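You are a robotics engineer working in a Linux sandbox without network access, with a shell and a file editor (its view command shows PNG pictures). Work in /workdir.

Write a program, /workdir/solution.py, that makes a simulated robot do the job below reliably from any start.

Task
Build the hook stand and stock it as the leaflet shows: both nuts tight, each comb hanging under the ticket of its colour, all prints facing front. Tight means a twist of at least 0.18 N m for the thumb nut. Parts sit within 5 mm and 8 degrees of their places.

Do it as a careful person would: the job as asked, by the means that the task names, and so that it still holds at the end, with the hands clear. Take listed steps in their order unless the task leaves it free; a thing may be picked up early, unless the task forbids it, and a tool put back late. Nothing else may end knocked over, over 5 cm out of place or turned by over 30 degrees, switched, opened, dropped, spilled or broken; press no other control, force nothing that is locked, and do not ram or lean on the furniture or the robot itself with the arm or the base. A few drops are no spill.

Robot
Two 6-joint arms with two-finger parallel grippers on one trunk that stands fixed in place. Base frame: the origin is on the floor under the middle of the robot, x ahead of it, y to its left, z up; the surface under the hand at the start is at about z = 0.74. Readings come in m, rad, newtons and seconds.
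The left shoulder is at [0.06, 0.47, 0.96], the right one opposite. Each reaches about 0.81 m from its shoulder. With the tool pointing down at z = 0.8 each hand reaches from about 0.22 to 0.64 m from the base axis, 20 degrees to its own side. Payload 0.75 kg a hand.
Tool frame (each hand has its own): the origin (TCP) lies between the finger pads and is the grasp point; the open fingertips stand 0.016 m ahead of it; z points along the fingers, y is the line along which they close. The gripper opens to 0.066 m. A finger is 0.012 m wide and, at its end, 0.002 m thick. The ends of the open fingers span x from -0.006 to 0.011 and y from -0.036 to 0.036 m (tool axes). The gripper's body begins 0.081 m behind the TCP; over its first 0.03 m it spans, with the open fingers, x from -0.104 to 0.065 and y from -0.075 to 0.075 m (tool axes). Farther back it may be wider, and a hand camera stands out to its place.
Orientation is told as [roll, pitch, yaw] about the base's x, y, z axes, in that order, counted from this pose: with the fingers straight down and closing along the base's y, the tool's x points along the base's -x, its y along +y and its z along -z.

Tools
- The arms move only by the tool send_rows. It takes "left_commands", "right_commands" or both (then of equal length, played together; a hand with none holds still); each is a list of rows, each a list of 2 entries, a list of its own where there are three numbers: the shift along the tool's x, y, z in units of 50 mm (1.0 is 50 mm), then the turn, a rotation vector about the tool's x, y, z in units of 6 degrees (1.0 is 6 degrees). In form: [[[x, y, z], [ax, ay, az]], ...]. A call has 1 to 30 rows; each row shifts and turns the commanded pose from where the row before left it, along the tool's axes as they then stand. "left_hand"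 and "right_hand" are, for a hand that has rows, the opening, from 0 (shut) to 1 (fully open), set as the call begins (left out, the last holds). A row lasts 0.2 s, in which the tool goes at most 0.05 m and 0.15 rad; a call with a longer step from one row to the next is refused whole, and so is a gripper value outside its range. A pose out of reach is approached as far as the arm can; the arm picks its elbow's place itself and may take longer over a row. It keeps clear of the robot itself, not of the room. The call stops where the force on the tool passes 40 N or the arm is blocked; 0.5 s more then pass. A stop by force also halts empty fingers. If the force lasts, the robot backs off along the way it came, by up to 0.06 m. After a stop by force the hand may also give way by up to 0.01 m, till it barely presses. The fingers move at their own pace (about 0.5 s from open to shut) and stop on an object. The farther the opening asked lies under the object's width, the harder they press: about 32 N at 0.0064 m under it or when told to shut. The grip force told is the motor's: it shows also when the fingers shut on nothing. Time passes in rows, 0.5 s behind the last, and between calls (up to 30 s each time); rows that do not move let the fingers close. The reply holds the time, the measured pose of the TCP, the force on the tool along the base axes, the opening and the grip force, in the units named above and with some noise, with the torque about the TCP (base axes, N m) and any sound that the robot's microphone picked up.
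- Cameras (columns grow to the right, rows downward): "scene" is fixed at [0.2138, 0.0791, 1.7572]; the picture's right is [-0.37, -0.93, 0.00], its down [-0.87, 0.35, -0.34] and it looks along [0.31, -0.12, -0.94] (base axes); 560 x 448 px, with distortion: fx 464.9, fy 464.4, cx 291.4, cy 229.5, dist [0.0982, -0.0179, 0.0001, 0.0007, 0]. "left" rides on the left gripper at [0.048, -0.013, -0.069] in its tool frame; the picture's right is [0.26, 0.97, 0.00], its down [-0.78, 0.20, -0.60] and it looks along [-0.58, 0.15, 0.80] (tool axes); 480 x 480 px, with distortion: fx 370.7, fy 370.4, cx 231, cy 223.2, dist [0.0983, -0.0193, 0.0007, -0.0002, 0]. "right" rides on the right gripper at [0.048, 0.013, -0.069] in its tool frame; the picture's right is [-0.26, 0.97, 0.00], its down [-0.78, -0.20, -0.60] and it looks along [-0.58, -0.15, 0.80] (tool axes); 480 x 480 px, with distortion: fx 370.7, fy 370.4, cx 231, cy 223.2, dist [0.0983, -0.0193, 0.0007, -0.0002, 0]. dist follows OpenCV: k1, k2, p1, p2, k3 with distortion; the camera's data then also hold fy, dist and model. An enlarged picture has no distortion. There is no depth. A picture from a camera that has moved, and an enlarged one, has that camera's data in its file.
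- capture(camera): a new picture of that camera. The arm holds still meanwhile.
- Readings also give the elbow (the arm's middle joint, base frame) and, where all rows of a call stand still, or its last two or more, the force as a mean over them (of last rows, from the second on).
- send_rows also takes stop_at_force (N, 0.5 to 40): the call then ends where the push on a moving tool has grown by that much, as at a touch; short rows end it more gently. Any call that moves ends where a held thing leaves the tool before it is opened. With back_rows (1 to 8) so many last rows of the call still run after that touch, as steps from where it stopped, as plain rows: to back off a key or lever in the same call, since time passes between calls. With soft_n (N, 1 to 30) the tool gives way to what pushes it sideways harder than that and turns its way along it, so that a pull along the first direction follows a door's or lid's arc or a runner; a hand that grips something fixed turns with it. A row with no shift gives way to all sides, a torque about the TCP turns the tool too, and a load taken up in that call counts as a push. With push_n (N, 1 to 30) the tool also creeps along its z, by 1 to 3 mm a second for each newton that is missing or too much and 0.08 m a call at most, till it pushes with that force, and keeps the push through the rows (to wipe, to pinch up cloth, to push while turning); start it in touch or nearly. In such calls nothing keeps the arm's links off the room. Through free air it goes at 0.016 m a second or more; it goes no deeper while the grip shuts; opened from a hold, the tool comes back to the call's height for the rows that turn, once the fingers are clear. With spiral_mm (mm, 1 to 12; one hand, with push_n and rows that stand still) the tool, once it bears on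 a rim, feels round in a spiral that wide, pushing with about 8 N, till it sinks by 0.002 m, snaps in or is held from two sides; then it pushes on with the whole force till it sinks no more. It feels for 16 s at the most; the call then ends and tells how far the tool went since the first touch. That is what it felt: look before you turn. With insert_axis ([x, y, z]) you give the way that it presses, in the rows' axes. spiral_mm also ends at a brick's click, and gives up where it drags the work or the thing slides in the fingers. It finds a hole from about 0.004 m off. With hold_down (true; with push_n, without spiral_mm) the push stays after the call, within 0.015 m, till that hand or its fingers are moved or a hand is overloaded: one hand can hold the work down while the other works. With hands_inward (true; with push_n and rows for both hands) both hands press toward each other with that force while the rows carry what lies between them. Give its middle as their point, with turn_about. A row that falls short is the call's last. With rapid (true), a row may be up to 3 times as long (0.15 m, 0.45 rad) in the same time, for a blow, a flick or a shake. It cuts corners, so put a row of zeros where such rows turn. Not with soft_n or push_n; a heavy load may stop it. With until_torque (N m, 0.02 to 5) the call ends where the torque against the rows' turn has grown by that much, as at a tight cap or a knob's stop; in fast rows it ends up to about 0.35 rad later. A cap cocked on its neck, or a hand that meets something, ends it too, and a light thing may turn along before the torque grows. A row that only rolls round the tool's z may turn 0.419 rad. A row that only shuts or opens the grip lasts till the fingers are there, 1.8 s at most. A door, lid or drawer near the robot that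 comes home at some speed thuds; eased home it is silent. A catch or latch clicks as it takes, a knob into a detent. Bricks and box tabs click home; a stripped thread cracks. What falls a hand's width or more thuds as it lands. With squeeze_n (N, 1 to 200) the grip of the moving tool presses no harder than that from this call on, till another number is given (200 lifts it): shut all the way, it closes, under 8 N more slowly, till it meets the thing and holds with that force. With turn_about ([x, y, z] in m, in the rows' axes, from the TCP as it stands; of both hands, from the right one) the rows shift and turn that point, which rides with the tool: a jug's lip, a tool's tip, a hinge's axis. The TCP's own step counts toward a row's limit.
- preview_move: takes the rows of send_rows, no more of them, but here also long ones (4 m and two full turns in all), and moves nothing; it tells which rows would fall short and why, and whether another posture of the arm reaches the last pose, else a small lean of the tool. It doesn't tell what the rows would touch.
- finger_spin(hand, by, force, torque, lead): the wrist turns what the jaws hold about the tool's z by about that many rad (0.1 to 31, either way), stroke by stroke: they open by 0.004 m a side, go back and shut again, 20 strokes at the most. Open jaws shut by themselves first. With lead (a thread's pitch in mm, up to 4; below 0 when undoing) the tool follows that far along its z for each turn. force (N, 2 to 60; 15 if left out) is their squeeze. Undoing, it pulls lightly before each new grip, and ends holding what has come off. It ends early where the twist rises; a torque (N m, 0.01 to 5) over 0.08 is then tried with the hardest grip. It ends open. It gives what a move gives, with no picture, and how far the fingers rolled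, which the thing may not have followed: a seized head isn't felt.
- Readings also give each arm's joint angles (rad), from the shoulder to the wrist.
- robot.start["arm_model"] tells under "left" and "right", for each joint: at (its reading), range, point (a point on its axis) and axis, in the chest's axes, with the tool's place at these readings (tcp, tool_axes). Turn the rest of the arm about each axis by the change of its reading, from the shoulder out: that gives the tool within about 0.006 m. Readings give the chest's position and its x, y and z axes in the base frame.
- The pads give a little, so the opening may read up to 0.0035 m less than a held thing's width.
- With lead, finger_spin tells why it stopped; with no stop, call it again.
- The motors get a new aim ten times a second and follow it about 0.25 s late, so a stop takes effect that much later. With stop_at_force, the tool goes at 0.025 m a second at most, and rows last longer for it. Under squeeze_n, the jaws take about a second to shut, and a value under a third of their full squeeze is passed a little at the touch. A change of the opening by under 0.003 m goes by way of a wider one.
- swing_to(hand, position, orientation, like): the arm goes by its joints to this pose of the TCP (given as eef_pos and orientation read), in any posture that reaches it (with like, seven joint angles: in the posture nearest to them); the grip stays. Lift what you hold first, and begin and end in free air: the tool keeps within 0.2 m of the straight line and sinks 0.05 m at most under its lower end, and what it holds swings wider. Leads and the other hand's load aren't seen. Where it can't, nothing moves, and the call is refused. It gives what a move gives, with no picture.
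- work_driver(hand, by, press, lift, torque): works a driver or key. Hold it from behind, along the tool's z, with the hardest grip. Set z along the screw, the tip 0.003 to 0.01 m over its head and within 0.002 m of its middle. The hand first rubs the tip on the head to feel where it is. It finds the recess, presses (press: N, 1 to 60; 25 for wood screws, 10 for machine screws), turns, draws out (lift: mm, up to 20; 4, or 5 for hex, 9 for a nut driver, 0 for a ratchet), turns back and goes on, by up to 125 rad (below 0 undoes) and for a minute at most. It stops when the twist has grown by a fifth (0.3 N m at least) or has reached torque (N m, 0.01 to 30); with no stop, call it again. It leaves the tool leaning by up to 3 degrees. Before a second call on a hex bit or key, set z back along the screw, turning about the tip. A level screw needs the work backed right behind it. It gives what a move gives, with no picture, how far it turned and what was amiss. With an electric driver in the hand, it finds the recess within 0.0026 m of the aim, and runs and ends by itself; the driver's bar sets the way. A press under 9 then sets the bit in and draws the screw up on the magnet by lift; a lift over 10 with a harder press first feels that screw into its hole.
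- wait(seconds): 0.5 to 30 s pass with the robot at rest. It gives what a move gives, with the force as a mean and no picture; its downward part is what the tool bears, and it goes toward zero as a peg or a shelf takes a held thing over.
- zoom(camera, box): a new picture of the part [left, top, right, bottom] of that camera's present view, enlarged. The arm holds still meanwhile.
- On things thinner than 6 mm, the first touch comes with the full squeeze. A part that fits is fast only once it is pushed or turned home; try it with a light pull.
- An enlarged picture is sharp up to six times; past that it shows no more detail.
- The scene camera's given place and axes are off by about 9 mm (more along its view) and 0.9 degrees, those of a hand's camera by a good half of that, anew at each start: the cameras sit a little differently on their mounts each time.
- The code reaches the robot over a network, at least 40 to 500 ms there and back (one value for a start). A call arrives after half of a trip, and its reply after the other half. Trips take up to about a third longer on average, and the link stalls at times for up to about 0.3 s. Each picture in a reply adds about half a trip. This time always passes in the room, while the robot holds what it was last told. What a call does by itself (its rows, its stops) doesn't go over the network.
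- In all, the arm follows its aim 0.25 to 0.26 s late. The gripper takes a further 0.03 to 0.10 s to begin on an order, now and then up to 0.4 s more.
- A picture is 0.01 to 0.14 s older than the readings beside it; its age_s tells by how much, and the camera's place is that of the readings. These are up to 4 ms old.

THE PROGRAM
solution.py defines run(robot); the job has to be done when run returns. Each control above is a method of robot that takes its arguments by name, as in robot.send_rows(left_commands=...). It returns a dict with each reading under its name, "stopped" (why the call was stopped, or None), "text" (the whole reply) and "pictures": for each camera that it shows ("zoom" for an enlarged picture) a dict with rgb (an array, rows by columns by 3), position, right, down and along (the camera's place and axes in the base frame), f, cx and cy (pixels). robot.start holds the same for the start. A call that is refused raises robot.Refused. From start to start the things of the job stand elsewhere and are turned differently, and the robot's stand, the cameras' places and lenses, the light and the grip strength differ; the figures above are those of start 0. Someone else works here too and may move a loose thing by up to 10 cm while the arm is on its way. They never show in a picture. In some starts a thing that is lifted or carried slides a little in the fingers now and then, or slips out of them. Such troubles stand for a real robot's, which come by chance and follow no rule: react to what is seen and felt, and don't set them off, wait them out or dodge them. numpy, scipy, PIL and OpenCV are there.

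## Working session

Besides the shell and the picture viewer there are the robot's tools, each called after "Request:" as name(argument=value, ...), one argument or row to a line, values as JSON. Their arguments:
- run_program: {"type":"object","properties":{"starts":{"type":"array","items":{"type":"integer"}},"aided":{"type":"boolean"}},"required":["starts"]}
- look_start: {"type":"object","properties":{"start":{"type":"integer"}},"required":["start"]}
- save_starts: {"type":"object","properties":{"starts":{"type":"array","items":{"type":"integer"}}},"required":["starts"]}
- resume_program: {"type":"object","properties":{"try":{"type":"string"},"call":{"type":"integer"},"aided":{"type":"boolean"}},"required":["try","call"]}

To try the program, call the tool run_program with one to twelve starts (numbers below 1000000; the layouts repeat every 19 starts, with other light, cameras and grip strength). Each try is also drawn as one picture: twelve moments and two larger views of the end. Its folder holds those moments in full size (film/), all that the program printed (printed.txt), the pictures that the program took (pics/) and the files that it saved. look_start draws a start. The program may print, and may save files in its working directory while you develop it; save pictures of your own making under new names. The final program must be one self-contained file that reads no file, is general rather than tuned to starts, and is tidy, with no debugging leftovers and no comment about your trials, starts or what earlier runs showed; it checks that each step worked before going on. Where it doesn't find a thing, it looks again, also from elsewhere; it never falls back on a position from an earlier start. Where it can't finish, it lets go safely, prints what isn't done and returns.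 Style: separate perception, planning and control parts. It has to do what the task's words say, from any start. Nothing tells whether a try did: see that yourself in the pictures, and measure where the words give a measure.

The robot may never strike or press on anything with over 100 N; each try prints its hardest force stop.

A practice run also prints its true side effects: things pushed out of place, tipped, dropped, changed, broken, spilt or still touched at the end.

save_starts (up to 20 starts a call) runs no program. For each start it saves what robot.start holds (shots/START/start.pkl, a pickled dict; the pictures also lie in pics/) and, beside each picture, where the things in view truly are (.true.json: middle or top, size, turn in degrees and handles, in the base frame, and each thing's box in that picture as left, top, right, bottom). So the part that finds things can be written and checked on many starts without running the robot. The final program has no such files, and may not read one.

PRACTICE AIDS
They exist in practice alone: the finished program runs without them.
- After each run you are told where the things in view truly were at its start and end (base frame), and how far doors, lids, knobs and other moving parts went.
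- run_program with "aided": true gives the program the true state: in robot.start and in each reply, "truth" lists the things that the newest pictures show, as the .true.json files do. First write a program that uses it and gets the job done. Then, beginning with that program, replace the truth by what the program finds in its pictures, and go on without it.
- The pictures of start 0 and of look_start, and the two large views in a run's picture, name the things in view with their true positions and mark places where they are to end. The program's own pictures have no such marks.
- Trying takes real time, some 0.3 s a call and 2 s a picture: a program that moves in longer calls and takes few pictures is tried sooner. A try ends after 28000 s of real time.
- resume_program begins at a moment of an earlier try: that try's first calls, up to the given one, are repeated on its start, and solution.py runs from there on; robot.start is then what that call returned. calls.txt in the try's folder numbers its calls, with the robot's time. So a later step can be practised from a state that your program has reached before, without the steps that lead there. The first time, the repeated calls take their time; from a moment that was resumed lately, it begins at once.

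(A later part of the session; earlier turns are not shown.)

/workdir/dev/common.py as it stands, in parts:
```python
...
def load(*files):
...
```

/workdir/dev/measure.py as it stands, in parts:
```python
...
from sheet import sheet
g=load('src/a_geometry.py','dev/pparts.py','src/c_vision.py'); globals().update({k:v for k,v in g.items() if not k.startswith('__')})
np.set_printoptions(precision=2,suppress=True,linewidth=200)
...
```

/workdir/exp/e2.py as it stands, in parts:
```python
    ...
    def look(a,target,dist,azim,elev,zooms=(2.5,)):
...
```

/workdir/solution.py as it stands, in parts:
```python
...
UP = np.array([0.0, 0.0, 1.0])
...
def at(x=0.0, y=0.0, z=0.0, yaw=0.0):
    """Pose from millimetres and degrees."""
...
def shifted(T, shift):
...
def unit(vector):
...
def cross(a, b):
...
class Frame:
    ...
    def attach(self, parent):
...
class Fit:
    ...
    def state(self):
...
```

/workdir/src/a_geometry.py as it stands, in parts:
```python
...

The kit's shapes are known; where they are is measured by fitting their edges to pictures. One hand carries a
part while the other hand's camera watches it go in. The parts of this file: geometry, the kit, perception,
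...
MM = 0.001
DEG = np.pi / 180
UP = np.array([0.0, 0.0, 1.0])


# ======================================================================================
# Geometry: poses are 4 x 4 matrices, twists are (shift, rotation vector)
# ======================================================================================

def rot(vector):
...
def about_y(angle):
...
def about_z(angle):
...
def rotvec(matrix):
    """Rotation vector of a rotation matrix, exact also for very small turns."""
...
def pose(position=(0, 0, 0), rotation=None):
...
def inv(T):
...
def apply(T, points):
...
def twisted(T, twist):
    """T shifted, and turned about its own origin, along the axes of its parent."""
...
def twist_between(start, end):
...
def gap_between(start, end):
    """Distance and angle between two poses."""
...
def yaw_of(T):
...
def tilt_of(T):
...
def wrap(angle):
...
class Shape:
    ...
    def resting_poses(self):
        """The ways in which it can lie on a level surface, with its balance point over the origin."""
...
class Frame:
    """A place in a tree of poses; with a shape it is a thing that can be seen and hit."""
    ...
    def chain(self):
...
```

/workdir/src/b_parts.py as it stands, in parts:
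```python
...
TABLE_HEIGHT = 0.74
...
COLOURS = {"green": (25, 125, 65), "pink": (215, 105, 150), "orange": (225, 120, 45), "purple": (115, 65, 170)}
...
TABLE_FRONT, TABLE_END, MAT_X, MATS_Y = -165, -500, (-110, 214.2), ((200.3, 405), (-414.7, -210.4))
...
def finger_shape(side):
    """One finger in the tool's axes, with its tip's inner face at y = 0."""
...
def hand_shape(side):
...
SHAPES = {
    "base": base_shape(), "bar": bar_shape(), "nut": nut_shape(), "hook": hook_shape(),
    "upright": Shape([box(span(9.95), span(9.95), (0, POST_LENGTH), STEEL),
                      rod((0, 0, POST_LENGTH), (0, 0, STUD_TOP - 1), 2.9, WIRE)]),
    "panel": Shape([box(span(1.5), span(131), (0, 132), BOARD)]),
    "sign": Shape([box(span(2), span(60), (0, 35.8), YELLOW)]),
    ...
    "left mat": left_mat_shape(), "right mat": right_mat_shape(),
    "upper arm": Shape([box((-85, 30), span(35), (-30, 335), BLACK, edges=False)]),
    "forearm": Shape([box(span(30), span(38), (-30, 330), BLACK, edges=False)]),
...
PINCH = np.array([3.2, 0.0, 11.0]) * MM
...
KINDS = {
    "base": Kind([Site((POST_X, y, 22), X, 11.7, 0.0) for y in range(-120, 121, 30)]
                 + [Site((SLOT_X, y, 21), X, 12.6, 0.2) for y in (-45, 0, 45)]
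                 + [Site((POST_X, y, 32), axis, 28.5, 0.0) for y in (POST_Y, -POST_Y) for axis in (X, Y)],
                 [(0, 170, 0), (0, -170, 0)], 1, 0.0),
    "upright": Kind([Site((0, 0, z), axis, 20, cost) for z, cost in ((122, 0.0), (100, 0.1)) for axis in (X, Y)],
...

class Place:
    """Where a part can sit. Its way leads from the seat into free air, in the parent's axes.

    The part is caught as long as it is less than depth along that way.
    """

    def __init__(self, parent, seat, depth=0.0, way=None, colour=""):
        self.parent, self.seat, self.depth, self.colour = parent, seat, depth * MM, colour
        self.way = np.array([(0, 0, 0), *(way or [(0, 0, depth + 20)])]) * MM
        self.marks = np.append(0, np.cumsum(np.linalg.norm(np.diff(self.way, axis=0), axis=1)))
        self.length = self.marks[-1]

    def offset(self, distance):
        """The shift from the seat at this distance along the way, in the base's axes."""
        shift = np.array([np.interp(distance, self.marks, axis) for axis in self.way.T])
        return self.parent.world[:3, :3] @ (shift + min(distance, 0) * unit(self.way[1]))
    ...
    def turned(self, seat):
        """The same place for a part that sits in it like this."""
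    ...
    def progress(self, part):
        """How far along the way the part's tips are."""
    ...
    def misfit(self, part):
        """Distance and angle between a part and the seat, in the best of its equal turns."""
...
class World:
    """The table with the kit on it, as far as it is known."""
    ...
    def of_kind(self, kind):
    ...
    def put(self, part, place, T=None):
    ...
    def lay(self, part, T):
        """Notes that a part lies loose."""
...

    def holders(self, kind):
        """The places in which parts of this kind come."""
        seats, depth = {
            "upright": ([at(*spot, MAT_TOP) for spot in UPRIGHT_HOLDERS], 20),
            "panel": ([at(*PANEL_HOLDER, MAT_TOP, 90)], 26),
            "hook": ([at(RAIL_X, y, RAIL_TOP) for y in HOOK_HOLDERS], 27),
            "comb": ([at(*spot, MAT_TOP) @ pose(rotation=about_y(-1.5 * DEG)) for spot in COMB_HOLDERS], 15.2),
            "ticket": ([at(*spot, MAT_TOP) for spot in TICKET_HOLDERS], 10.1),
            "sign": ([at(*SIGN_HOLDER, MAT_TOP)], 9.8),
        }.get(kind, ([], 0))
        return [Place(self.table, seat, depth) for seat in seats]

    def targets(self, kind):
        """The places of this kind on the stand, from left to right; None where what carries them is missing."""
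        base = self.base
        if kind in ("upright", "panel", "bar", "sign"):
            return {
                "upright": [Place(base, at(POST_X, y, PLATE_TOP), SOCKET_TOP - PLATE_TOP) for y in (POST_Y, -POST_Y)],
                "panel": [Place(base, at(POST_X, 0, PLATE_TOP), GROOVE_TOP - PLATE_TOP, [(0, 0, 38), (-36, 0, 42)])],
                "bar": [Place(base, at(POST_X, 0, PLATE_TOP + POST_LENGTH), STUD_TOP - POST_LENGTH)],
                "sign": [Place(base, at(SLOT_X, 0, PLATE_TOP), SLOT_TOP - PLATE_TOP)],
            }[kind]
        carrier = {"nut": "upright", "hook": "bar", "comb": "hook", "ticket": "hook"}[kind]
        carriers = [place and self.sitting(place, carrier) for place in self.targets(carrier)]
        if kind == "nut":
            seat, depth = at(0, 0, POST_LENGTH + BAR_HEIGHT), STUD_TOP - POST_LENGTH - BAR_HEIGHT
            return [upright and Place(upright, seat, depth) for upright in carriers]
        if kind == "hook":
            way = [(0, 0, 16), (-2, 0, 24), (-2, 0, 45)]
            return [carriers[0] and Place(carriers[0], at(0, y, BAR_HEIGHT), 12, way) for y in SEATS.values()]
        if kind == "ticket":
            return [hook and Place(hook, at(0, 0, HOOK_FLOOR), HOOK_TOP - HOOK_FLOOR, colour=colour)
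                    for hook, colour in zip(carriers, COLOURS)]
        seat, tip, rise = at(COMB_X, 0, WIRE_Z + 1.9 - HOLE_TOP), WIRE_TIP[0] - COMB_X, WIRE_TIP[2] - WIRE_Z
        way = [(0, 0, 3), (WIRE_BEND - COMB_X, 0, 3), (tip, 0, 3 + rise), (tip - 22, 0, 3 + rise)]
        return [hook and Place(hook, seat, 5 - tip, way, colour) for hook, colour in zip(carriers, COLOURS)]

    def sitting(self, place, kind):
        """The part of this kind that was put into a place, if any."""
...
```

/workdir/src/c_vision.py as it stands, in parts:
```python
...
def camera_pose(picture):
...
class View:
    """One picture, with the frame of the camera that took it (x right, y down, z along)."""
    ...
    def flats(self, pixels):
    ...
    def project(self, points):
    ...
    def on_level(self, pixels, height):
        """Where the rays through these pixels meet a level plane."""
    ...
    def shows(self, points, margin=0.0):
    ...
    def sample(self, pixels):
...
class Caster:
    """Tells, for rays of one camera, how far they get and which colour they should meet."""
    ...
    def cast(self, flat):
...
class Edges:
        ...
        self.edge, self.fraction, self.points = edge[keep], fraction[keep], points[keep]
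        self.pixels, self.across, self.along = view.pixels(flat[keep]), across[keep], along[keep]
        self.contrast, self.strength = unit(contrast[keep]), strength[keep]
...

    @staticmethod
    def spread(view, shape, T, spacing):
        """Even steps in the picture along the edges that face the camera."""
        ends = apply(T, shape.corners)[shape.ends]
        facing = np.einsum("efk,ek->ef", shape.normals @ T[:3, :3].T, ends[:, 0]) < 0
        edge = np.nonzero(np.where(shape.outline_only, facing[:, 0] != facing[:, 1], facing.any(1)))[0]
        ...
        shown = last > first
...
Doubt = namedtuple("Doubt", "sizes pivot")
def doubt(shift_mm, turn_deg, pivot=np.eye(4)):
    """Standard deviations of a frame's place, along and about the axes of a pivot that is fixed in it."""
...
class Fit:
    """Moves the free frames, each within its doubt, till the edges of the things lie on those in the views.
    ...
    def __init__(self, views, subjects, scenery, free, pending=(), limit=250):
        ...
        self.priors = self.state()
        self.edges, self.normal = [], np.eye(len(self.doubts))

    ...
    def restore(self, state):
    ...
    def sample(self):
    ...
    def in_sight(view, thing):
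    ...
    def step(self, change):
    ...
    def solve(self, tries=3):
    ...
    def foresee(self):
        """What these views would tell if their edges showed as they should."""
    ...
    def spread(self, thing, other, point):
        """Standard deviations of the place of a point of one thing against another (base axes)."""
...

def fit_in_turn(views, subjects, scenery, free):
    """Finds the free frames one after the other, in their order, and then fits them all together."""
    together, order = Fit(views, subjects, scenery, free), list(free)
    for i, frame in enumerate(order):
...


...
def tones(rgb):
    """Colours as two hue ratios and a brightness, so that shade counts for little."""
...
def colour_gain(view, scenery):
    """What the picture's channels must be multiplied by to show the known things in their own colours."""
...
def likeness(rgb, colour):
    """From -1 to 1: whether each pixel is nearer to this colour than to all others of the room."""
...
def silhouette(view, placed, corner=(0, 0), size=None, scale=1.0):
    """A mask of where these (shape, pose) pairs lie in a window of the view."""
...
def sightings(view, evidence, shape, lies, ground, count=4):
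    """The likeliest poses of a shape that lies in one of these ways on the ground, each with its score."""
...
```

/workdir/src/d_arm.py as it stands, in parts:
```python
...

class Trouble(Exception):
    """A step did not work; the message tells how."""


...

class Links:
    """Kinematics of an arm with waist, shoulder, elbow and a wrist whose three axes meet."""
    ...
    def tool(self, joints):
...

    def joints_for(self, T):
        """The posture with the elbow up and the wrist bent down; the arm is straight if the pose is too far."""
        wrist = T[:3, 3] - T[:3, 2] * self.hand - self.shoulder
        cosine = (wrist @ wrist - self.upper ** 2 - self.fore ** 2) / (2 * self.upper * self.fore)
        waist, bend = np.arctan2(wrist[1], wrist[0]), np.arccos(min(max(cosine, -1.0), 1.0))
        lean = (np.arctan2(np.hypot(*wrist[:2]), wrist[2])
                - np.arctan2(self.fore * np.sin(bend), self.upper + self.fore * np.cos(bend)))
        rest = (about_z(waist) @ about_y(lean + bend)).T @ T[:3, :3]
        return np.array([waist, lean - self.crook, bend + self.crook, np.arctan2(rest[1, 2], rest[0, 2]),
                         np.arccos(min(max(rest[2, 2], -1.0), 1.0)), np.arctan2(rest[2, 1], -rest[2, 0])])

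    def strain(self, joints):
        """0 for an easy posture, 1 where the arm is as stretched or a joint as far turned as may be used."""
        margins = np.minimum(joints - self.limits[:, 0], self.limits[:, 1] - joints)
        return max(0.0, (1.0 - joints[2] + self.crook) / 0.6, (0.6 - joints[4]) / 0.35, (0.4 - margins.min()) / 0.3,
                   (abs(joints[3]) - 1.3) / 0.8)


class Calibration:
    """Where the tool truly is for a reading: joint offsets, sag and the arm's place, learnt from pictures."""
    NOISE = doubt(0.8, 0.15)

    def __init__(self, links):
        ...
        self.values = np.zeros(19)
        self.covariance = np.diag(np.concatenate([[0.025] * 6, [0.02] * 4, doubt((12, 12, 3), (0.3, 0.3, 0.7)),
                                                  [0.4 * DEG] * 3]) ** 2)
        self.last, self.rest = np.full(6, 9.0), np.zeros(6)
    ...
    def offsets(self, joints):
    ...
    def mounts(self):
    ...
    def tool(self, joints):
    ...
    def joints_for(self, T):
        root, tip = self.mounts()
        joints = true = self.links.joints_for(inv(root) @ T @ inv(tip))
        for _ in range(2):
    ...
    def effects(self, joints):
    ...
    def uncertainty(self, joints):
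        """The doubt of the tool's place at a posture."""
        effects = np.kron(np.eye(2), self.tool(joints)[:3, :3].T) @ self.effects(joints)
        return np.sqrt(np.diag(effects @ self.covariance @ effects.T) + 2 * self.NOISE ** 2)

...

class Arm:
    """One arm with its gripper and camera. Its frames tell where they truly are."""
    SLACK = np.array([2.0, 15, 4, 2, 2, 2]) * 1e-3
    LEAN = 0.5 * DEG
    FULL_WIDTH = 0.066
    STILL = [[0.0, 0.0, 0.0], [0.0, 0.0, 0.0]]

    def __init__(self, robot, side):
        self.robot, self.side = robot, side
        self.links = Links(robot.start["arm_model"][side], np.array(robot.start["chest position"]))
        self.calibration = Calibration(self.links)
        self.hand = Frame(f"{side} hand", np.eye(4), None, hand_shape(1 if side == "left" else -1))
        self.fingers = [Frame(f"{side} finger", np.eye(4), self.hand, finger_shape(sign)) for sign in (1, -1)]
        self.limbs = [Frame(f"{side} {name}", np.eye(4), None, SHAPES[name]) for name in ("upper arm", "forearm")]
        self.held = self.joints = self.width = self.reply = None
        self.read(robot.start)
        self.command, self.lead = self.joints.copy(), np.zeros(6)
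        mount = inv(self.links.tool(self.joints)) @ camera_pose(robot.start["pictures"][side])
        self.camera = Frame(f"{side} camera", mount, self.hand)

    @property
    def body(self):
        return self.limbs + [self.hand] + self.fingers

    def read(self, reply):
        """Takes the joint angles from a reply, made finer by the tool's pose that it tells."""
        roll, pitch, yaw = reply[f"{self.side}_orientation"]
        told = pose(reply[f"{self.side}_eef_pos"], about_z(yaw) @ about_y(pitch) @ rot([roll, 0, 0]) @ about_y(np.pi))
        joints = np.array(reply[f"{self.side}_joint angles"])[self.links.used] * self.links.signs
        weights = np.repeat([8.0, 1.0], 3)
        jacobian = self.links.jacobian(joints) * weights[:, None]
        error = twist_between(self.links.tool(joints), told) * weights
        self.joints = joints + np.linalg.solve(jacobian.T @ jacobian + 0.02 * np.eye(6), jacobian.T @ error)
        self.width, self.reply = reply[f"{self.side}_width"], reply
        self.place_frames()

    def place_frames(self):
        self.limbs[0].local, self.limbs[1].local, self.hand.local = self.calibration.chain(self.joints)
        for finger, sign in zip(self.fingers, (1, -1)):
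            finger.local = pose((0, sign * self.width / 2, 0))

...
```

```bash
cd /workdir && git init -q 2>/dev/null; mv src/d_arm.py src/f_arm.py && python3 - <<'E'
p='src/f_arm.py'; s=open(p).read()
a=s.index('class Trouble'); b=s.index('class Links:')
s=s[:a]+s[b:]
a=s.index('    def joints_for(self, T):\n        """The posture with the elbow up'); b=s.index('class Calibration:')
s=s[:a]+'''    def joints_for(self, T):
        """The postures with the elbow up and the wrist bent down; the arm is straight if a pose is too far."""
        x, y, z = np.moveaxis(T[..., :3, 3] - T[..., :3, 2] * self.hand - self.shoulder, -1, 0)
        cosine = (x * x + y * y + z * z - self.upper ** 2 - self.fore ** 2) / (2 * self.upper * self.fore)
        waist, bend = np.arctan2(y, x), np.arccos(np.clip(cosine, -1, 1))
        lean = (np.arctan2(np.hypot(x, y), z)
                - np.arctan2(self.fore * np.sin(bend), self.upper + self.fore * np.cos(bend)))
        cw, sw, cp, sp = (f(angle)[..., None] for angle in (waist, lean + bend) for f in (np.cos, np.sin))
        outward, sideways = cw * T[..., 0, :3] + sw * T[..., 1, :3], cw * T[..., 1, :3] - sw * T[..., 0, :3]
        across, along = cp * outward - sp * T[..., 2, :3], sp * outward + cp * T[..., 2, :3]
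        return np.stack([waist, lean - self.crook, bend + self.crook, np.arctan2(sideways[..., 2], across[..., 2]),
                         np.arccos(np.clip(along[..., 2], -1, 1)), np.arctan2(along[..., 1], -along[..., 0])], -1)

    def strain(self, joints):
        """0 for an easy posture, 1 where the arm is as stretched or a joint as far turned as may be used."""
        margins = np.minimum(joints - self.limits[:, 0], self.limits[:, 1] - joints).min(-1)
        return np.max([(1.0 - joints[..., 2] + self.crook) / 0.6, (0.6 - joints[..., 4]) / 0.35,
                       (0.4 - margins) / 0.3, (np.abs(joints[..., 3]) - 1.3) / 0.8, 0 * margins], 0)


'''+s[b:]
s=s.replace('''    def joints_for(self, T):
        root, tip = self.mounts()
        joints = true = self.links.joints_for(inv(root) @ T @ inv(tip))
''','''    def true_joints(self, T):
        root, tip = self.mounts()
        return self.links.joints_for(inv(root) @ T @ inv(tip))

    def joints_for(self, T):
        """What the joints read when the tool is truly at this pose."""
        joints = true = self.true_joints(T)
''')
s=s.replace('''        return np.sqrt(np.diag(effects @ self.covariance @ effects.T) + 2 * self.NOISE ** 2)''','''        return Doubt(np.sqrt(np.diag(effects @ self.covariance @ effects.T) + 2 * self.NOISE ** 2), np.eye(4))''')
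s=s.replace("NOISE = doubt(0.8, 0.15)","NOISE = doubt(0.8, 0.15).sizes")
s=s.replace('''        self.covariance = np.diag(np.concatenate([[0.025] * 6, [0.02] * 4, doubt((12, 12, 3), (0.3, 0.3, 0.7)),
                                                  [0.4 * DEG] * 3]) ** 2)''','''        root = doubt((12, 12, 3), (0.3, 0.3, 0.7)).sizes
        self.covariance = np.diag(np.concatenate([[0.025] * 6, [0.02] * 4, root, [0.4 * DEG] * 3]) ** 2)''')
s=s.replace('''        root, tip = self.mounts()
        self.rest = wrap(self.links.joints_for(inv(root) @ seen @ inv(tip)) - joints - self.offsets(joints))''','''        self.rest = wrap(self.true_joints(seen) - joints - self.offsets(joints))''')
a=s.index('class Arm:')
s=s[:a]+'''class Arm:
    """One arm with its gripper and camera. Its frames tell where they truly are.

    The joints stop short of their command by their friction. So the command carries a lead in the direction in
    which each joint last turned, and the lag that was left after the last move.
    """
    SLACK = np.array([2.0, 15, 4, 2, 2, 2]) * 1e-3
    FULL_WIDTH = 0.066
    STILL = [[0.0, 0.0, 0.0], [0.0, 0.0, 0.0]]

    def __init__(self, robot, side):
        self.robot, self.side, self.sign = robot, side, 1 if side == "left" else -1
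        self.links = Links(robot.start["arm_model"][side], np.array(robot.start["chest position"]))
        self.calibration = Calibration(self.links)
        self.hand = Frame(f"{side} hand", np.eye(4), None, SHAPES[f"{side} hand"])
        self.fingers = [Frame(name, np.eye(4), self.hand, SHAPES[name]) for name in ("first finger", "second finger")]
        self.limbs = [Frame(name, np.eye(4), None, SHAPES[name]) for name in ("upper arm", "forearm")]
        self.held = self.joints = self.width = self.reply = None
        self.read(robot.start)
        self.command, self.lead, self.lag = self.joints.copy(), np.zeros(6), np.zeros(6)
        self.told_mount = inv(self.links.tool(self.joints)) @ camera_pose(robot.start["pictures"][side])
        self.camera = Frame(f"{side} camera", self.told_mount, self.hand)

    @property
    def body(self):
        return self.limbs + [self.hand] + self.fingers

    def strain(self, T):
        return self.links.strain(self.calibration.true_joints(T))

    def read(self, reply):
        """Takes the joint angles from a reply, made finer by the tool's pose that it tells."""
        roll, pitch, yaw = reply[f"{self.side}_orientation"]
        told = pose(reply[f"{self.side}_eef_pos"], about_z(yaw) @ about_y(pitch) @ rot([roll, 0, 0]) @ about_y(np.pi))
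        self.width, self.reply = reply[f"{self.side}_width"], reply
        self.match(np.array(reply[f"{self.side}_joint angles"])[self.links.used] * self.links.signs, told, 8.0)

    def read_picture(self, picture):
        """Joints creep while they wait; a picture tells where they have got to."""
        self.match(self.joints, camera_pose(picture) @ inv(self.told_mount), 2.0)

    def match(self, joints, told, weight):
        weights = np.repeat([weight, 1.0], 3)
        jacobian = self.links.jacobian(joints) * weights[:, None]
        error = twist_between(self.links.tool(joints), told) * weights
        self.joints = joints + np.linalg.solve(jacobian.T @ jacobian + 0.003 * weight * np.eye(6), jacobian.T @ error)
        self.place_frames()

    def place_frames(self):
        self.limbs[0].local, self.limbs[1].local, self.hand.local = self.calibration.chain(self.joints)
        for finger, sign in zip(self.fingers, (1, -1)):
            finger.local = pose((0, sign * self.width / 2, 0))

    def rows_to(self, aim, pace=1.0):
        """Rows that take the motors' command straight to these joint angles."""
        poses = [self.links.tool(joints) for joints in np.linspace(self.command, aim, 9)]
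        shift, turn = np.max([gap_between(a, b) for a, b in zip(poses, poses[1:])], 0) * 8
        count = int(max(shift / 0.044, turn / 0.135) / pace) + 1
        poses = [self.links.tool(joints) for joints in np.linspace(self.command, aim, count + 1)]
        self.command = np.array(aim)
        steps = [inv(a) @ b for a, b in zip(poses, poses[1:])]
        return [[(step[:3, 3] / 0.05).tolist(), (rotvec(step[:3, :3]) / (6 * DEG)).tolist()] for step in steps]

    def send(self, rows, width=None, **options):
        if width is not None:
            options[f"{self.side}_hand"] = float(np.clip(width / self.FULL_WIDTH, 0, 1))
        for first in range(0, len(rows), 30):
            self.read(self.robot.send_rows(**{f"{self.side}_commands": rows[first:first + 30]}, **options))
            if self.reply["stopped"]:
                self.forget_command()
                raise Trouble(f"the {self.side} arm was stopped: {self.reply['stopped']}")
        self.lag = self.command - self.joints - self.lead

    def forget_command(self):
        self.command, self.lead, self.lag = self.joints.copy(), np.zeros(6), np.zeros(6)

    def set_width(self, width):
        lag = self.lag
        self.send([self.STILL], width)
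        self.lag = lag

    def lead_for(self, change):
        """Joints that turn back must first take up the slack of their friction; gives what that adds."""
        before, self.lead = self.lead, np.where(np.abs(change) > 5e-4, np.sign(change) * self.SLACK, self.lead)
        return self.lead - before

    def rows_along(self, path, pace):
        rows, last, lag = [], self.joints, self.lag
        for joints in path:
            if np.abs(self.lead_for(joints - last)).max() > 0.01 and np.abs(joints - last).max() > 0.01:
                rows += self.rows_to(last + lag + self.lead)
            lag = lag * np.exp(-np.sum((joints - last) ** 2))
            rows += self.rows_to(joints + lag + self.lead, pace)
            last = joints
        return rows

    def follow(self, path, pace=1.0, width=None):
        """Goes through these postures."""
        rows = self.rows_along(path, pace)
        self.send(rows + [self.STILL] * (len(rows) > 4), width)

    def line(self, *poses):
        """Postures along straight lines from the hand's place through these poses."""
        path, last = [], self.hand.world
        for T in poses:
            twist = twist_between(last, T)
            count = int(max(np.linalg.norm(twist[:3]) / 0.02, np.linalg.norm(twist[3:]) / 0.1)) + 1
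            path += [self.calibration.joints_for(twisted(last, twist * k / count)) for k in range(1, count + 1)]
            last = T
        path = np.array(path)
        if self.links.strain(path).max() > 1.5 or np.abs(np.diff([self.joints, *path], axis=0)).max() > 0.8:
            raise Trouble(f"the {self.side} arm cannot go straight there")
        return path

    def step_to(self, T, point=PINCH, lean=0.5 * DEG):
        """A short move that puts a point of the hand right and leaves a slight lean as it is."""
        now = self.hand.world
        turn = twist_between(now, T)[3:]
        rotation = rot(turn * (np.linalg.norm(turn) > lean)) @ now[:3, :3]
        self.follow(self.line(pose(apply(T, point) - rotation @ point, rotation)), 0.5)

    def ease(self, lag):
        """Takes back the push that has built up since the command had this lag."""
        self.send(self.rows_to(self.joints + self.lead + lag))
'''
open(p,'w').write(s)
p='src/b_parts.py'; s=open(p).read()
s=s.replace('''    "upper arm":''','''    "left hand": hand_shape(1), "right hand": hand_shape(-1),
    "first finger": finger_shape(1), "second finger": finger_shape(-1),
    "upper arm":''')
open(p,'w').write(s)
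p='src/a_geometry.py'; s=open(p).read()
s=s.replace('''UP = np.array([0.0, 0.0, 1.0])
''','''UP = np.array([0.0, 0.0, 1.0])


class Trouble(Exception):
    """A step did not work; the message tells how."""
''')
open(p,'w').write(s)
E
cat > src/d_eyes.py <<'E'


# ======================================================================================
# Perception: keeping the world up to date with the robot's cameras
# ======================================================================================

class Eyes:
    """Takes pictures and measures from them where the kit, its parts and the hands are."""
    SEEN = 0.4

    def __init__(self, robot, world, arms):
        self.robot, self.world, self.arms = robot, world, arms
        pictures = robot.start["pictures"]
        self.scene_camera = Frame("scene camera", camera_pose(pictures["scene"]))
        self.lenses = {arm: View(pictures[arm.side], arm.camera) for arm in arms}
        self.lenses[None] = View(pictures["scene"], self.scene_camera)

    def scenery(self):
        return self.world.things() + [frame for arm in self.arms for frame in arm.body]

    def take(self, arm, reply):
        picture = next(iter(reply["pictures"].values()))
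        if arm:
            arm.read_picture(picture)
        return View(picture, self.lenses[arm].camera)

    def capture(self, arm=None):
        """A whole picture of a hand's camera, or of the scene camera."""
        return self.take(arm, self.robot.capture(camera=arm.side if arm else "scene"))

    def box(self, arm, point, field):
        """The part of a camera's picture that shows a field of this width round a point."""
        lens = self.lenses[arm]
        depth = max(apply(inv(lens.camera.world), point)[2], 0.02)
        half = np.clip(field / depth * lens.focal[0] / lens.size[1], 1 / 6, 1) * lens.size / 2
        middle = np.clip(lens.project(point), half, lens.size - half)
        return np.concatenate([middle - half, middle + half])

    def zooms(self, arm, points, field):
        """Enlarged pictures that together show those of the points which the camera can see."""
        views = []
        for point in points:
            if self.lenses[arm].shows(point) and not any(view.shows(point, 60) for view in views):
                box = np.round(self.box(arm, point, field)).astype(int).tolist()
                views.append(self.take(arm, self.robot.zoom(camera=arm.side if arm else "scene", box=box)))
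        return views

    def doubt_of(self, part, scale=1.0):
        """How far a part may be from where it was last known: in the fingers, in a place, or lying loose."""
        if part.place is None:
            return doubt(np.multiply((1.5, 0.5, 1.5), scale), (1.2, 2.0 * scale, 1.2), inv(part.local) @ pose(PINCH))
        if part.place.depth:
            return doubt(0.7 * scale, 1.5 * scale, pose(part.tips.mean(0)))
        level = inv(part.world) @ pose(apply(part.world, part.shape.balance))
        shift = 2.5 * scale
        turn = shift * MM / part.shape.radius / DEG
        if tilt_of(part.world) < 3 * DEG:
            return doubt((shift, shift, 0.2), (0.1, 0.1, turn), level)
        return doubt((shift, shift, 2.5), (5, 5, 1.5 * turn), level)

    def measure(self, views, focus=(), scale=1.0):
        """Fits the hands that took these views and the parts in focus to all that stands firm."""
        world = self.world
        arms = [arm for arm in self.arms if any(view.camera is arm.camera for view in views)]
        firm = [part for part in world.parts if part.place and (part.place.depth or part is world.base)]
        firm = [part for part in firm if any(Fit.in_sight(view, part) for view in views)]
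        loose = [part for part in focus if part not in firm or scale > 1]
        free = {part: self.doubt_of(part, 0.4 if part is world.base else 1.0) for part in firm}
        free.update({arm.hand: arm.calibration.uncertainty(arm.joints) for arm in arms})
        free.update({part: self.doubt_of(part, scale) for part in loose})
        if not free:
            raise Trouble("nothing known is in sight")
        order = [world.base] * (world.base in firm and world.base not in loose) + [arm.hand for arm in arms] + loose
        before = {frame: frame.local for frame in free}
        fit = fit_in_turn(views, world.mats + list(dict.fromkeys(firm + loose)), self.scenery(), free, order)
        fit.seen = {part: fit.support(part) for part in {*focus, *firm}}
        for arm in arms:
            self.learn(arm, fit, [view for view in views if view.camera is arm.camera])
        for part in fit.seen:
            if not (part in focus or part is world.base) or fit.seen[part] < self.SEEN:
                part.local = before[part]
        return fit

    def learn(self, arm, fit, views):
        support = max(fit.support(view=view) for view in views)
        if support > 0.3:
            sure = fit.spread(arm.hand, self.world.table, np.zeros(3)) < Calibration.NOISE * 1.5
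            arm.calibration.learn(arm.joints, arm.hand.world, support > 0.45 and sure.all())
        arm.place_frames()

    def sight(self, views, part, others=()):
        """Measures a part, more widely if it is not where it should be; tells whether it was seen."""
        for scale in (1.0, 3.5):
            fit = self.measure(views, [part, *others] if scale == 1 else [part], scale)
            if fit.seen[part] >= self.SEEN:
                return True
        return False

    def calibrate(self, arm, looks):
        """Finds the camera's place on the hand from the open fingers, then the arm's errors from each look."""
        views = [view for view, _ in looks]
        fit = Fit(views, arm.fingers, arm.fingers, {arm.camera: doubt(3.3, 0.4)}).solve()
        now, supports = arm.joints, []
        for view, arm.joints in looks:
            arm.place_frames()
            supports.append(self.measure([view]).support(view=view))
        arm.joints = now
        arm.place_frames()
        return fit.support() > 0.3 and np.median(supports) > 0.45

    def find_kit(self):
        """Finds the two grey mats on the wooden table, and sets the scene camera right by them."""
        view, world, cell = self.capture(), self.world, 5 * MM
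        ground = np.stack(np.meshgrid(np.arange(0, 1.1, cell), np.arange(-0.9, 0.9, cell), TABLE_HEIGHT), -1)[:, :, 0]
        warmth = tones(view.sample(view.project(ground))) @ np.float32([1, -1, 1])
        around = np.stack(np.meshgrid(np.arange(-0.17, 0.27, cell), np.arange(-0.5, 0.5, cell)), -1)
        best = []
        for yaw in range(-12, 13, 3):
            x, y = np.moveaxis(around @ about_z(yaw * DEG)[:2, :2] / MM, -1, 0)
            outside = np.min([np.max([MAT_X[0] - x, x - MAT_X[1], low - y, y - high], 0) for low, high in MATS_Y], 0)
            pattern = (outside > 0) * (outside < 30) * 2.0 - (outside <= 0)
            scores = cv2.matchTemplate(np.float32(warmth), np.float32(pattern), cv2.TM_CCOEFF)
            _, score, _, (column, row) = cv2.minMaxLoc(scores)
            best.append((score, pose(ground[row, column] - [*around[0, 0], 0], about_z(yaw * DEG))))
        world.table.local = max(best, key=lambda entry: entry[0])[1]
        for kind in KINDS:
            for part, place in zip(world.of_kind(kind), world.holders(kind)):
                world.put(part, place)
        subjects = world.things()[1:]
        free = {world.table: doubt((8, 8, 0.01), (0.01, 0.01, 1.5)), self.scene_camera: doubt((6, 6, 9), 0.7)}
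        if Fit([view], subjects, self.scenery(), free).solve().support() < self.SEEN:
            raise Trouble("the kit's mats were not found")
        views = self.overview()
        Fit(views, subjects, self.scenery(), {self.scene_camera: doubt(4, 0.3)}).solve()
        return views

    def overview(self):
        """Enlarged pictures of the whole work place."""
        spots = apply(self.world.table.world, np.array([(40, 330, 20), (40, -10, 0), (30, -340, 20)]) * MM)
        return [view for spot in spots for view in self.zooms(None, [spot], 0.52)]

    def colour_shares(self, views, part, colours):
        """For each colour, how many pixels of the part's place show it, and how many pixels that place has."""
        pixels = []
        for view in views:
            rows, columns = np.nonzero(cv2.erode(silhouette(view, [(part.shape, part.world)]), np.ones((3, 3))))
            spots = np.column_stack([columns, rows])[::1 + len(rows) // 300]
            if len(spots):
                own, scene = (Caster(view.camera.world, things).cast(view.flats(spots))[0]
                              for things in ([part], self.scenery()))
                spots = spots[(own < 8) & (own < scene + MM)]
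                pixels.append(view.image[spots[:, 1], spots[:, 0]] * colour_gain(view, self.scenery()))
        pixels = np.vstack([np.zeros((0, 3)), *pixels])
        return np.array([(likeness(pixels, colour) > 0).sum() for colour in colours]), len(pixels)

    def check_holders(self, views):
        """Sorts out which colour stands in which holder, and which holders are empty."""
        world = self.world
        for kind in ("comb", "ticket"):
            parts = world.of_kind(kind)
            places = [part.place for part in parts]
            counts = [self.colour_shares(views, part, COLOURS.values()) for part in parts]
            shares = np.array([count / (total + 10) for count, total in counts])
            order = max(itertools.permutations(range(len(parts))), key=lambda row: shares[row, range(len(row))].sum())
            for part, index in zip(parts, order):
                world.put(part, places[index])
        for part in world.parts:
            if part.place:
                fit = Fit(views, [part], self.scenery(), {part: self.doubt_of(part)}).solve()
                if fit.count() > 10 and fit.support() < self.SEEN:
                    world.lose(part)
                else:
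                    fit.restore(fit.priors)

    def search(self, views, part):
        """Looks for a part wherever it may lie in these views; tells whether it was found."""
        world, found = self.world, []
        world.lose(part)
        lies = part.shape.resting_poses()
        lies = [T for T in lies if tilt_of(T) < 0.01] if part is world.base else lies
        for view in views:
            for T in sightings(view, self.evidence(view, part), part.shape, lies, world.ground):
                world.lay(part, T)
                fit = Fit(views, [part], self.scenery(), {part: self.doubt_of(part, 2.0)}).solve()
                (count,), total = self.colour_shares(views, part, [part.shape.colour])
                if fit.count() > 10 and fit.support() > self.SEEN and count > 0.2 * total:
                    found.append((fit.support() + 0.3 * count / total + 0.1 * (tilt_of(T) < 0.01), part.world))
                world.lose(part)
        if found:
            world.lay(part, max(found, key=lambda entry: entry[0])[1])
        return bool(found)

    def evidence(self, view, part):
        """Where the picture has the part's colour on the table without a known thing to account for it."""
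        world = self.world
        evidence = likeness(view.image * colour_gain(view, self.scenery()), part.shape.colour)
        known = [thing for thing in self.scenery() if thing is not world.table and thing not in world.mats]
        alike = [thing for thing in known if np.linalg.norm(tones(thing.shape.colour) - tones(part.shape.colour)) < 0.2]
        hidden = silhouette(view, [(thing.shape, thing.world) for thing in known]) > 0
        evidence[hidden] = np.maximum(evidence[hidden], -0.15)
        evidence[cv2.dilate(silhouette(view, [(thing.shape, thing.world) for thing in alike]), np.ones((5, 5))) > 0] = -0.3
        pixels = np.stack(np.meshgrid(*map(np.arange, view.size)), -1)
        x, y, _ = np.moveaxis(apply(inv(world.table.world), view.on_level(pixels, TABLE_HEIGHT + 10 * MM)) / MM, -1, 0)
        evidence[(x < TABLE_FRONT - 10) | (x > 265) | (y < TABLE_END - 5) | (y > 530)] = -0.3
        return np.float32(evidence)
E
python3 - <<'E'
p='/workdir/src/c_vision.py'; s=open(p).read()
s=s.replace('''def fit_in_turn(views, subjects, scenery, free):
    """Finds the free frames one after the other, in their order, and then fits them all together."""
    together, order = Fit(views, subjects, scenery, free), list(free)''','''def fit_in_turn(views, subjects, scenery, free, order):
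    """Finds some of the free frames one after the other, and then fits them all together."""
    together = Fit(views, subjects, scenery, free)''')
s=s.replace("self.edges, self.normal = [], np.eye(len(self.doubts))","self.edges, self.normal, self.seen = [], np.eye(len(self.doubts)), {}")
open(p,'w').write(s)
p='/workdir/src/b_parts.py'; s=open(p).read()
s=s.replace('''    def holders(self, kind):''','''    @staticmethod
    def lose(part):
        part.parent = part.place = None

    def holders(self, kind):''')
open(p,'w').write(s)
E
cat > dev/base0.py <<'E'
import sys,glob; sys.path.insert(0,'/workdir/dev')
from common import *
from sheet import sheet
g=load(*sorted(f[9:] for f in glob.glob('/workdir/src/*.py'))); globals().update({k:v for k,v in g.items() if not k.startswith('__')})
np.set_printoptions(precision=2,suppress=True,linewidth=200)
U=np.array([1e3,1e3,1e3,57.3,57.3,57.3])
OFF=[(0,0),(-.1,-.1),(0,0),(0,-.1),(-.1,.05),(-.05,0),(-.1,0),(-.05,0),(-.05,.1),(-.1,.05),(-.05,.1),(-.05,0),(0,.05),(-.05,.05),(-.05,.1),(0,-.05),(-.05,-.1),(-.05,0),(-.05,.05)]
class Fake:
    def __init__(s,n): s.start=pickle.load(open(f'/workdir/shots/{n}/start.pkl','rb')); s.truth=json.load(open(f'/workdir/shots/{n}/pics/000_scene.true.json'))['things']
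    def capture(s,camera): return {'pictures':{camera:s.start['pictures'][camera]}}
    def zoom(s,camera,box):
        p=dict(s.start['pictures'][camera]); v=View(p,None); k=v.size[0]/(box[2]-box[0])
        f=p['f']*k; lo=v.flats(np.array([(box[0]+box[2])/2,(box[1]+box[3])/2])); c=v.size/2-lo*f
        G=np.stack(np.meshgrid(*map(np.arange,v.size)),-1); im=cv2.remap(p['rgb'],np.float32(v.pixels((G-c)/f)),None,cv2.INTER_CUBIC)
        q={k:p[k] for k in('position','right','down','along')}; q.update(rgb=im,f=f,cx=c[0],cy=c[1]); return {'pictures':{'zoom':q}}
E
cat > dev/t_survey.py <<'E'
from base0 import *
for n in map(int,sys.argv[1:]):
    r=Fake(n); w=World(); arms=[Arm(r,s) for s in('left','right')]; e=Eyes(r,w,arms); t=time.time()
    try: views=e.find_kit()
    except Trouble as x: print(n,x,w.table.local[:3,3]); continue
    t1=time.time(); e.check_holders(views); t2=time.time()
    print(n,(w.table.local[:2,3]-[.47,0]-OFF[n])*1e3,round(yaw_of(w.table.local)/DEG,1),[p.name for p in w.parts if not p.parent][4:],round(t1-t,1),round(t2-t1,1))
E
python3 dev/t_survey.py $(seq 0 18)
```

```text
0 [-9.35 -1.93] -0.1 ['purple comb'] 1.9 1.2
1 [4.55 2.31] -0.1 ['pink comb'] 1.3 1.1
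2 [ 1.16 -1.3 ] -0.9 [] 1.3 1.2
3 [-0.06  2.7 ] 0.4 ['hook'] 1.9 1.3
4 [ 5.26 -1.56] 0.1 ['pink comb', 'orange comb', 'purple ticket'] 1.7 1.1
5 [-17.79  -7.96] -1.3 [] 2.0 1.3
6 [ 0.7  11.37] 0.6 ['pink comb'] 1.8 1.3
7 [-8.34 -4.51] -0.3 ['pink comb'] 1.7 1.3
8 [  7.03 -15.08] 0.5 [] 1.8 1.1
9 [-4.29  0.01] 0.4 [] 1.3 1.2
10 [  0.92 -10.75] 0.3 ['hook'] 1.8 1.3
11 [ 9.12 -5.75] 0.2 ['pink comb'] 1.8 1.3
12 [-14.36  -0.14] -1.0 [] 1.3 1.3
13 [ 0.2  24.31] 0.3 [] 2.0 1.5
14 [-9.72 12.7 ] 0.1 [] 2.2 1.6
15 [10.25 -6.6 ] -0.4 ['hook', 'pink comb', 'purple comb'] 2.2 1.4
16 the kit's mats were not found [0.63 0.21 0.74]
17 [11.84  8.37] 0.7 [] 2.2 1.4
18 [-1.08 16.65] 0.5 [] 1.6 1.3
```

```bash
cd /workdir && cat > src/e_plan.py <<'E'


# ======================================================================================
# Planning: grasps, routes for the parts, paths for the arms, places to watch from
# ======================================================================================

STANDOFF, LOOK_WIDTH = 45 * MM, 56 * MM

Grasps = namedtuple("Grasps", "poses widths costs")
# A part goes from where it is to a place: the hand's pose on the part, and how wide the jaws open at either end.
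Move = namedtuple("Move", "cost part arm grasp width place openings")


def back(distance):
    return pose((0, 0, -distance))


class Blocks:
    """Shapes at their places as six-sided blocks, each with the room that it wants round it."""

    def __init__(self, items):
        self.corners = np.concatenate([apply(T, shape.hulls) for shape, T, _ in items])
        self.normals = np.concatenate([shape.hull_normals @ T[:3, :3].T for shape, T, _ in items])
        self.room = np.concatenate([np.full(len(shape.hulls), room * MM) for shape, _, room in items])
        self.low, self.high = self.corners.min(1), self.corners.max(1)

    @classmethod
    def of(cls, frames):
        return cls([(frame.shape, frame.world, 0) for frame in frames])

    def clearance(self, other, far=12 * MM):
        """The least gap to other blocks beyond the room wanted, or far if it is more than that."""
        room = self.room[:, None] + other.room
        rough = np.maximum(self.low[:, None] - other.high, other.low - self.high[:, None]).max(2)
        i, j = np.nonzero(rough - room < far)
        if not len(i):
            return far
        own, their = self.normals[i], other.normals[j]
        skew = unit(cross(own[:, :3, None], their[:, None, :3]).reshape(-1, 9, 3) + 1e-9)
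        axes = np.concatenate([own, their, skew], 1).transpose(0, 2, 1)
        own, their = self.corners[i] @ axes, other.corners[j] @ axes
        gaps = np.maximum(own.min(1) - their.max(1), their.min(1) - own.max(1)).max(1)
        return min(far, (np.maximum(gaps, rough[i, j]) - room[i, j]).min())


class Planner:
    """Chooses how things are to be done; it moves nothing."""
    RELAY_COST, CONTENT = 2.5, 4.5

    def __init__(self, world, arms, eyes):
        self.world, self.arms, self.eyes = world, arms, eyes
        self.grasp_sets, self.reserved = {}, []

    def other(self, arm):
        return self.arms[1 - self.arms.index(arm)]

    def obstacles(self, without=None, also=()):
        world = self.world
        things = [thing for thing in world.things() if without not in thing.chain()]
        held = [arm.held for arm in self.arms if arm.hand not in also]
        return Blocks.of([thing for thing in things if thing not in held] + world.bounds + list(also))

    @staticmethod
    def gripper(arm, T, width, room=(6.0, 1.5)):
        fingers = [(finger.shape, T @ pose((0, sign * width / 2, 0)), room[1])
                   for finger, sign in zip(arm.fingers, (1, -1))]
        return [(arm.hand.shape, T, room[0])] + fingers

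    def body(self, arm, T, width, room=(6.0, 1.5)):
        limbs = arm.links.chain(arm.calibration.true_joints(T))
        root = arm.calibration.mounts()[0]
        return self.gripper(arm, T, width, room) + [(limb.shape, root @ P, 15) for limb, P in zip(arm.limbs, limbs)]

    def grasps(self, part):
        """All poses of a hand on a part in which it touches the part with the fingertips alone."""
        if part.kind not in self.grasp_sets:
            found, blocks = [], Blocks([(part.shape, np.eye(4), 0)])
            pinch = PINCH * (UP if part.kind == "nut" else 1)
            for site, flip, angle in itertools.product(KINDS[part.kind].sites, (1, -1), range(0, 360, 10)):
                across, along = site.axis * flip, rot(site.axis * angle * DEG) @ -UP
                rotation = np.column_stack([np.cross(across, along), across, along])
                T, width = pose(np.multiply(site.point, MM) - rotation @ pinch, rotation), site.width * MM
                trials = [(0, width + 2 * MM)] + [(d * MM, width + 10 * MM) for d in (0, 15, 30)]
                if all(Blocks(self.gripper(self.arms[0], T @ back(d), w, (5.0, 0.3))).clearance(blocks, MM) > 0
                       for d, w in trials):
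                    found.append((T, width, site.cost))
            self.grasp_sets[part.kind] = Grasps(*map(np.array, zip(*found)))
        return self.grasp_sets[part.kind]

    def efforts(self, arm, part, place):
        """For each grasp, how awkward it is to hold the part at a place; infinite where the arm cannot."""
        grasps, seat = self.grasps(part).poses, place.pose()
        hands = seat @ grasps
        strain = arm.strain(np.stack([hands, hands @ back(STANDOFF), place.pose(place.length) @ grasps])).max(0)
        tilt = np.arccos(np.clip(-hands[:, 2, 2], -1, 1))
        lever = apply(seat, part.shape.balance) - hands[:, :3, 3] - hands[:, :3, :3] @ PINCH
        torque = np.abs((cross(lever, UP) * hands[:, :3, 1]).sum(1)) * KINDS[part.kind].weight / (30 * MM)
        allowed = (strain < 1) & (tilt < 1.6)
        if part.kind == "nut" and place.depth:
            allowed &= grasps[:, 2, 2] < -0.999
        return np.where(allowed, 2.5 * strain ** 2 + 0.4 * tilt ** 2 + torque, np.inf)

    def room(self, arm, part, place, grasp, width, obstacles, picking):
        """What the nearness of other things costs at one end of a move, and the best opening there."""
        hand = place.pose() @ grasp
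        marks = np.union1d(place.marks[1:], [place.length / 2])
        least = min(Blocks(self.body(arm, place.pose(s) @ grasp, width)).clearance(obstacles) for s in marks)
        if picking:
            looking = Blocks(self.body(arm, hand @ back(STANDOFF), max(LOOK_WIDTH, width + 10 * MM), (10.0, 5.0)))
            least = min(least, looking.clearance(obstacles))
        options = [(np.inf, 0.0)]
        for extra, cost in ((18 * MM, 0.0), (10 * MM, 0.25)) if least > 0 else ():
            opening = min(width + extra, arm.FULL_WIDTH)
            gap = min(least, *(Blocks(self.body(arm, hand @ back(d * MM), opening)).clearance(obstacles)
                               for d in (0, 12, 28, 45)))
            if gap > 0:
                options.append((cost + 1.5 * (1 - gap / (12 * MM)) ** 2, opening))
        return min(options)

    def choices(self, part, source, target):
        """Arms, grasps and turns that can take a part from one place to another, the easiest first."""
        found, extra = [], self.grasps(part).costs
        for arm in self.arms:
            first = self.efforts(arm, part, source) + extra
            for turn in part.turns if np.isfinite(first).any() else ():
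                place = target.turned(target.seat @ turn)
                costs = first + self.efforts(arm, part, place)
                found += [(costs[index], arm, index, place) for index in np.nonzero(np.isfinite(costs))[0]]
        return sorted(found, key=lambda choice: choice[0])

    def move(self, part, source, target, obstacles):
        """The best move between two places, or None."""
        grasps, best, picks = self.grasps(part), None, {}
        for cost, arm, index, place in self.choices(part, source, target)[:150]:
            if best and cost > best.cost - 0.3:
                break
            grasp, width = grasps.poses[index], grasps.widths[index]
            if (arm, index) not in picks:
                picks[arm, index] = self.room(arm, part, source, grasp, width, obstacles, True)
            pick_cost, pick_opening = picks[arm, index]
            if cost + pick_cost < (best.cost if best else np.inf):
                place_cost, place_opening = self.room(arm, part, place, grasp, width, obstacles, False)
                if cost + pick_cost + place_cost < (best.cost if best else np.inf):
                    best = Move(cost + pick_cost + place_cost, part, arm, grasp, width, place,
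                                (pick_opening, place_opening))
        return best

    def source(self, part, obstacles):
        """The place that a part must be taken from, or None if something lies over it."""
        source = part.place.turned(part.local)
        lifts = np.arange(source.depth + 8 * MM, source.length, 6 * MM)
        free = all(Blocks([(part.shape, source.pose(s), 0)]).clearance(obstacles, MM) > -MM for s in lifts)
        return source if free else None

    def route(self, part, target):
        """The first move on the best way of a part to a place, by way of another place if need be; or None."""
        obstacles = self.obstacles(part)
        source = self.source(part, obstacles)
        best = source and self.move(part, source, target, obstacles)
        if source and not (best and best.cost < self.CONTENT):
            relays = [place for place in self.world.targets(part.kind) if part.kind != "nut" and place
                      and not self.world.sitting(place, part.kind) and gap_between(place.pose(), target.pose())[0] > 0.01]
            detour = self.detour(part, source, relays + self.spots(part, obstacles), target, obstacles)
            if detour and not (best and best.cost < detour.cost):
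                return detour
        return best

    def detour(self, part, source, relays, target, obstacles):
        """The move to the best of these places from which the part can go on to the target."""
        extra = self.grasps(part).costs
        ends = [{arm: np.min([self.efforts(arm, part, end.turned(end.seat @ turn)) for turn in turns], 0) + extra
                 for arm in self.arms} for end, turns in ((source, part.turns[:1]), (target, part.turns))]
        ranked, best = [], None
        for relay in relays:
            there = {arm: np.min([self.efforts(arm, part, relay.turned(relay.seat @ turn)) for turn in part.turns], 0)
                     for arm in self.arms}
            cost = sum(min((end[arm] + there[arm]).min() for arm in self.arms) for end in ends)
            ranked.append((cost + self.RELAY_COST + (not relay.depth) * KINDS[part.kind].weight, relay))
        for cost, relay in sorted(ranked, key=lambda entry: entry[0])[:25]:
            if cost == np.inf or (best and cost > best.cost - 1.0):
                break
            first = self.move(part, source, relay, obstacles)
            second = first and self.move(part, first.place, target, obstacles)
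            if second and not (best and best.cost < first.cost + second.cost + self.RELAY_COST):
                best = first._replace(cost=first.cost + second.cost + self.RELAY_COST)
        return best

    def spots(self, part, obstacles):
        """Free places on the table and the mats where a part can be set down."""
        world, found = self.world, []
        if part.kind in ("panel", "comb", "ticket", "sign"):
            return found
        lies = [T for T in part.shape.resting_poses() if tilt_of(T) < (0.01 if part.kind != "hook" else 1.6)]
        yaws, step = {"bar": ((0, 90), 35), "hook": (range(0, 360, 60), 95)}.get(part.kind, ((0,), 45))
        across = [*range(-5, 470, step), *range(-5 - step, -440, -step), -458, 470]
        for x, y, yaw, lie in itertools.product(range(-136, 130, step), across, yaws, lies):
            T = world.table.world @ at(x, y, 0, yaw) @ lie
            corners = apply(T, part.shape.bounds)
            middle = corners.mean(0)
            corners += unit(corners - middle) * 10 * MM
            grounds = [world.ground(corner) for corner in corners]
            kit = apply(inv(world.table.world), corners) / MM
            if np.ptp(grounds) < MM and kit[:, 0].min() > TABLE_FRONT and kit[:, 1].min() > TABLE_END:
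                T = shifted(T, UP * (grounds[0] - TABLE_HEIGHT))
                blocks = Blocks([(part.shape, shifted(T, UP * 15 * MM), 14)])
                if all(blocks.clearance(others, MM) > 0 for others in [obstacles, *self.reserved]):
                    found.append(Place(world.table, inv(world.table.world) @ T))
        return found

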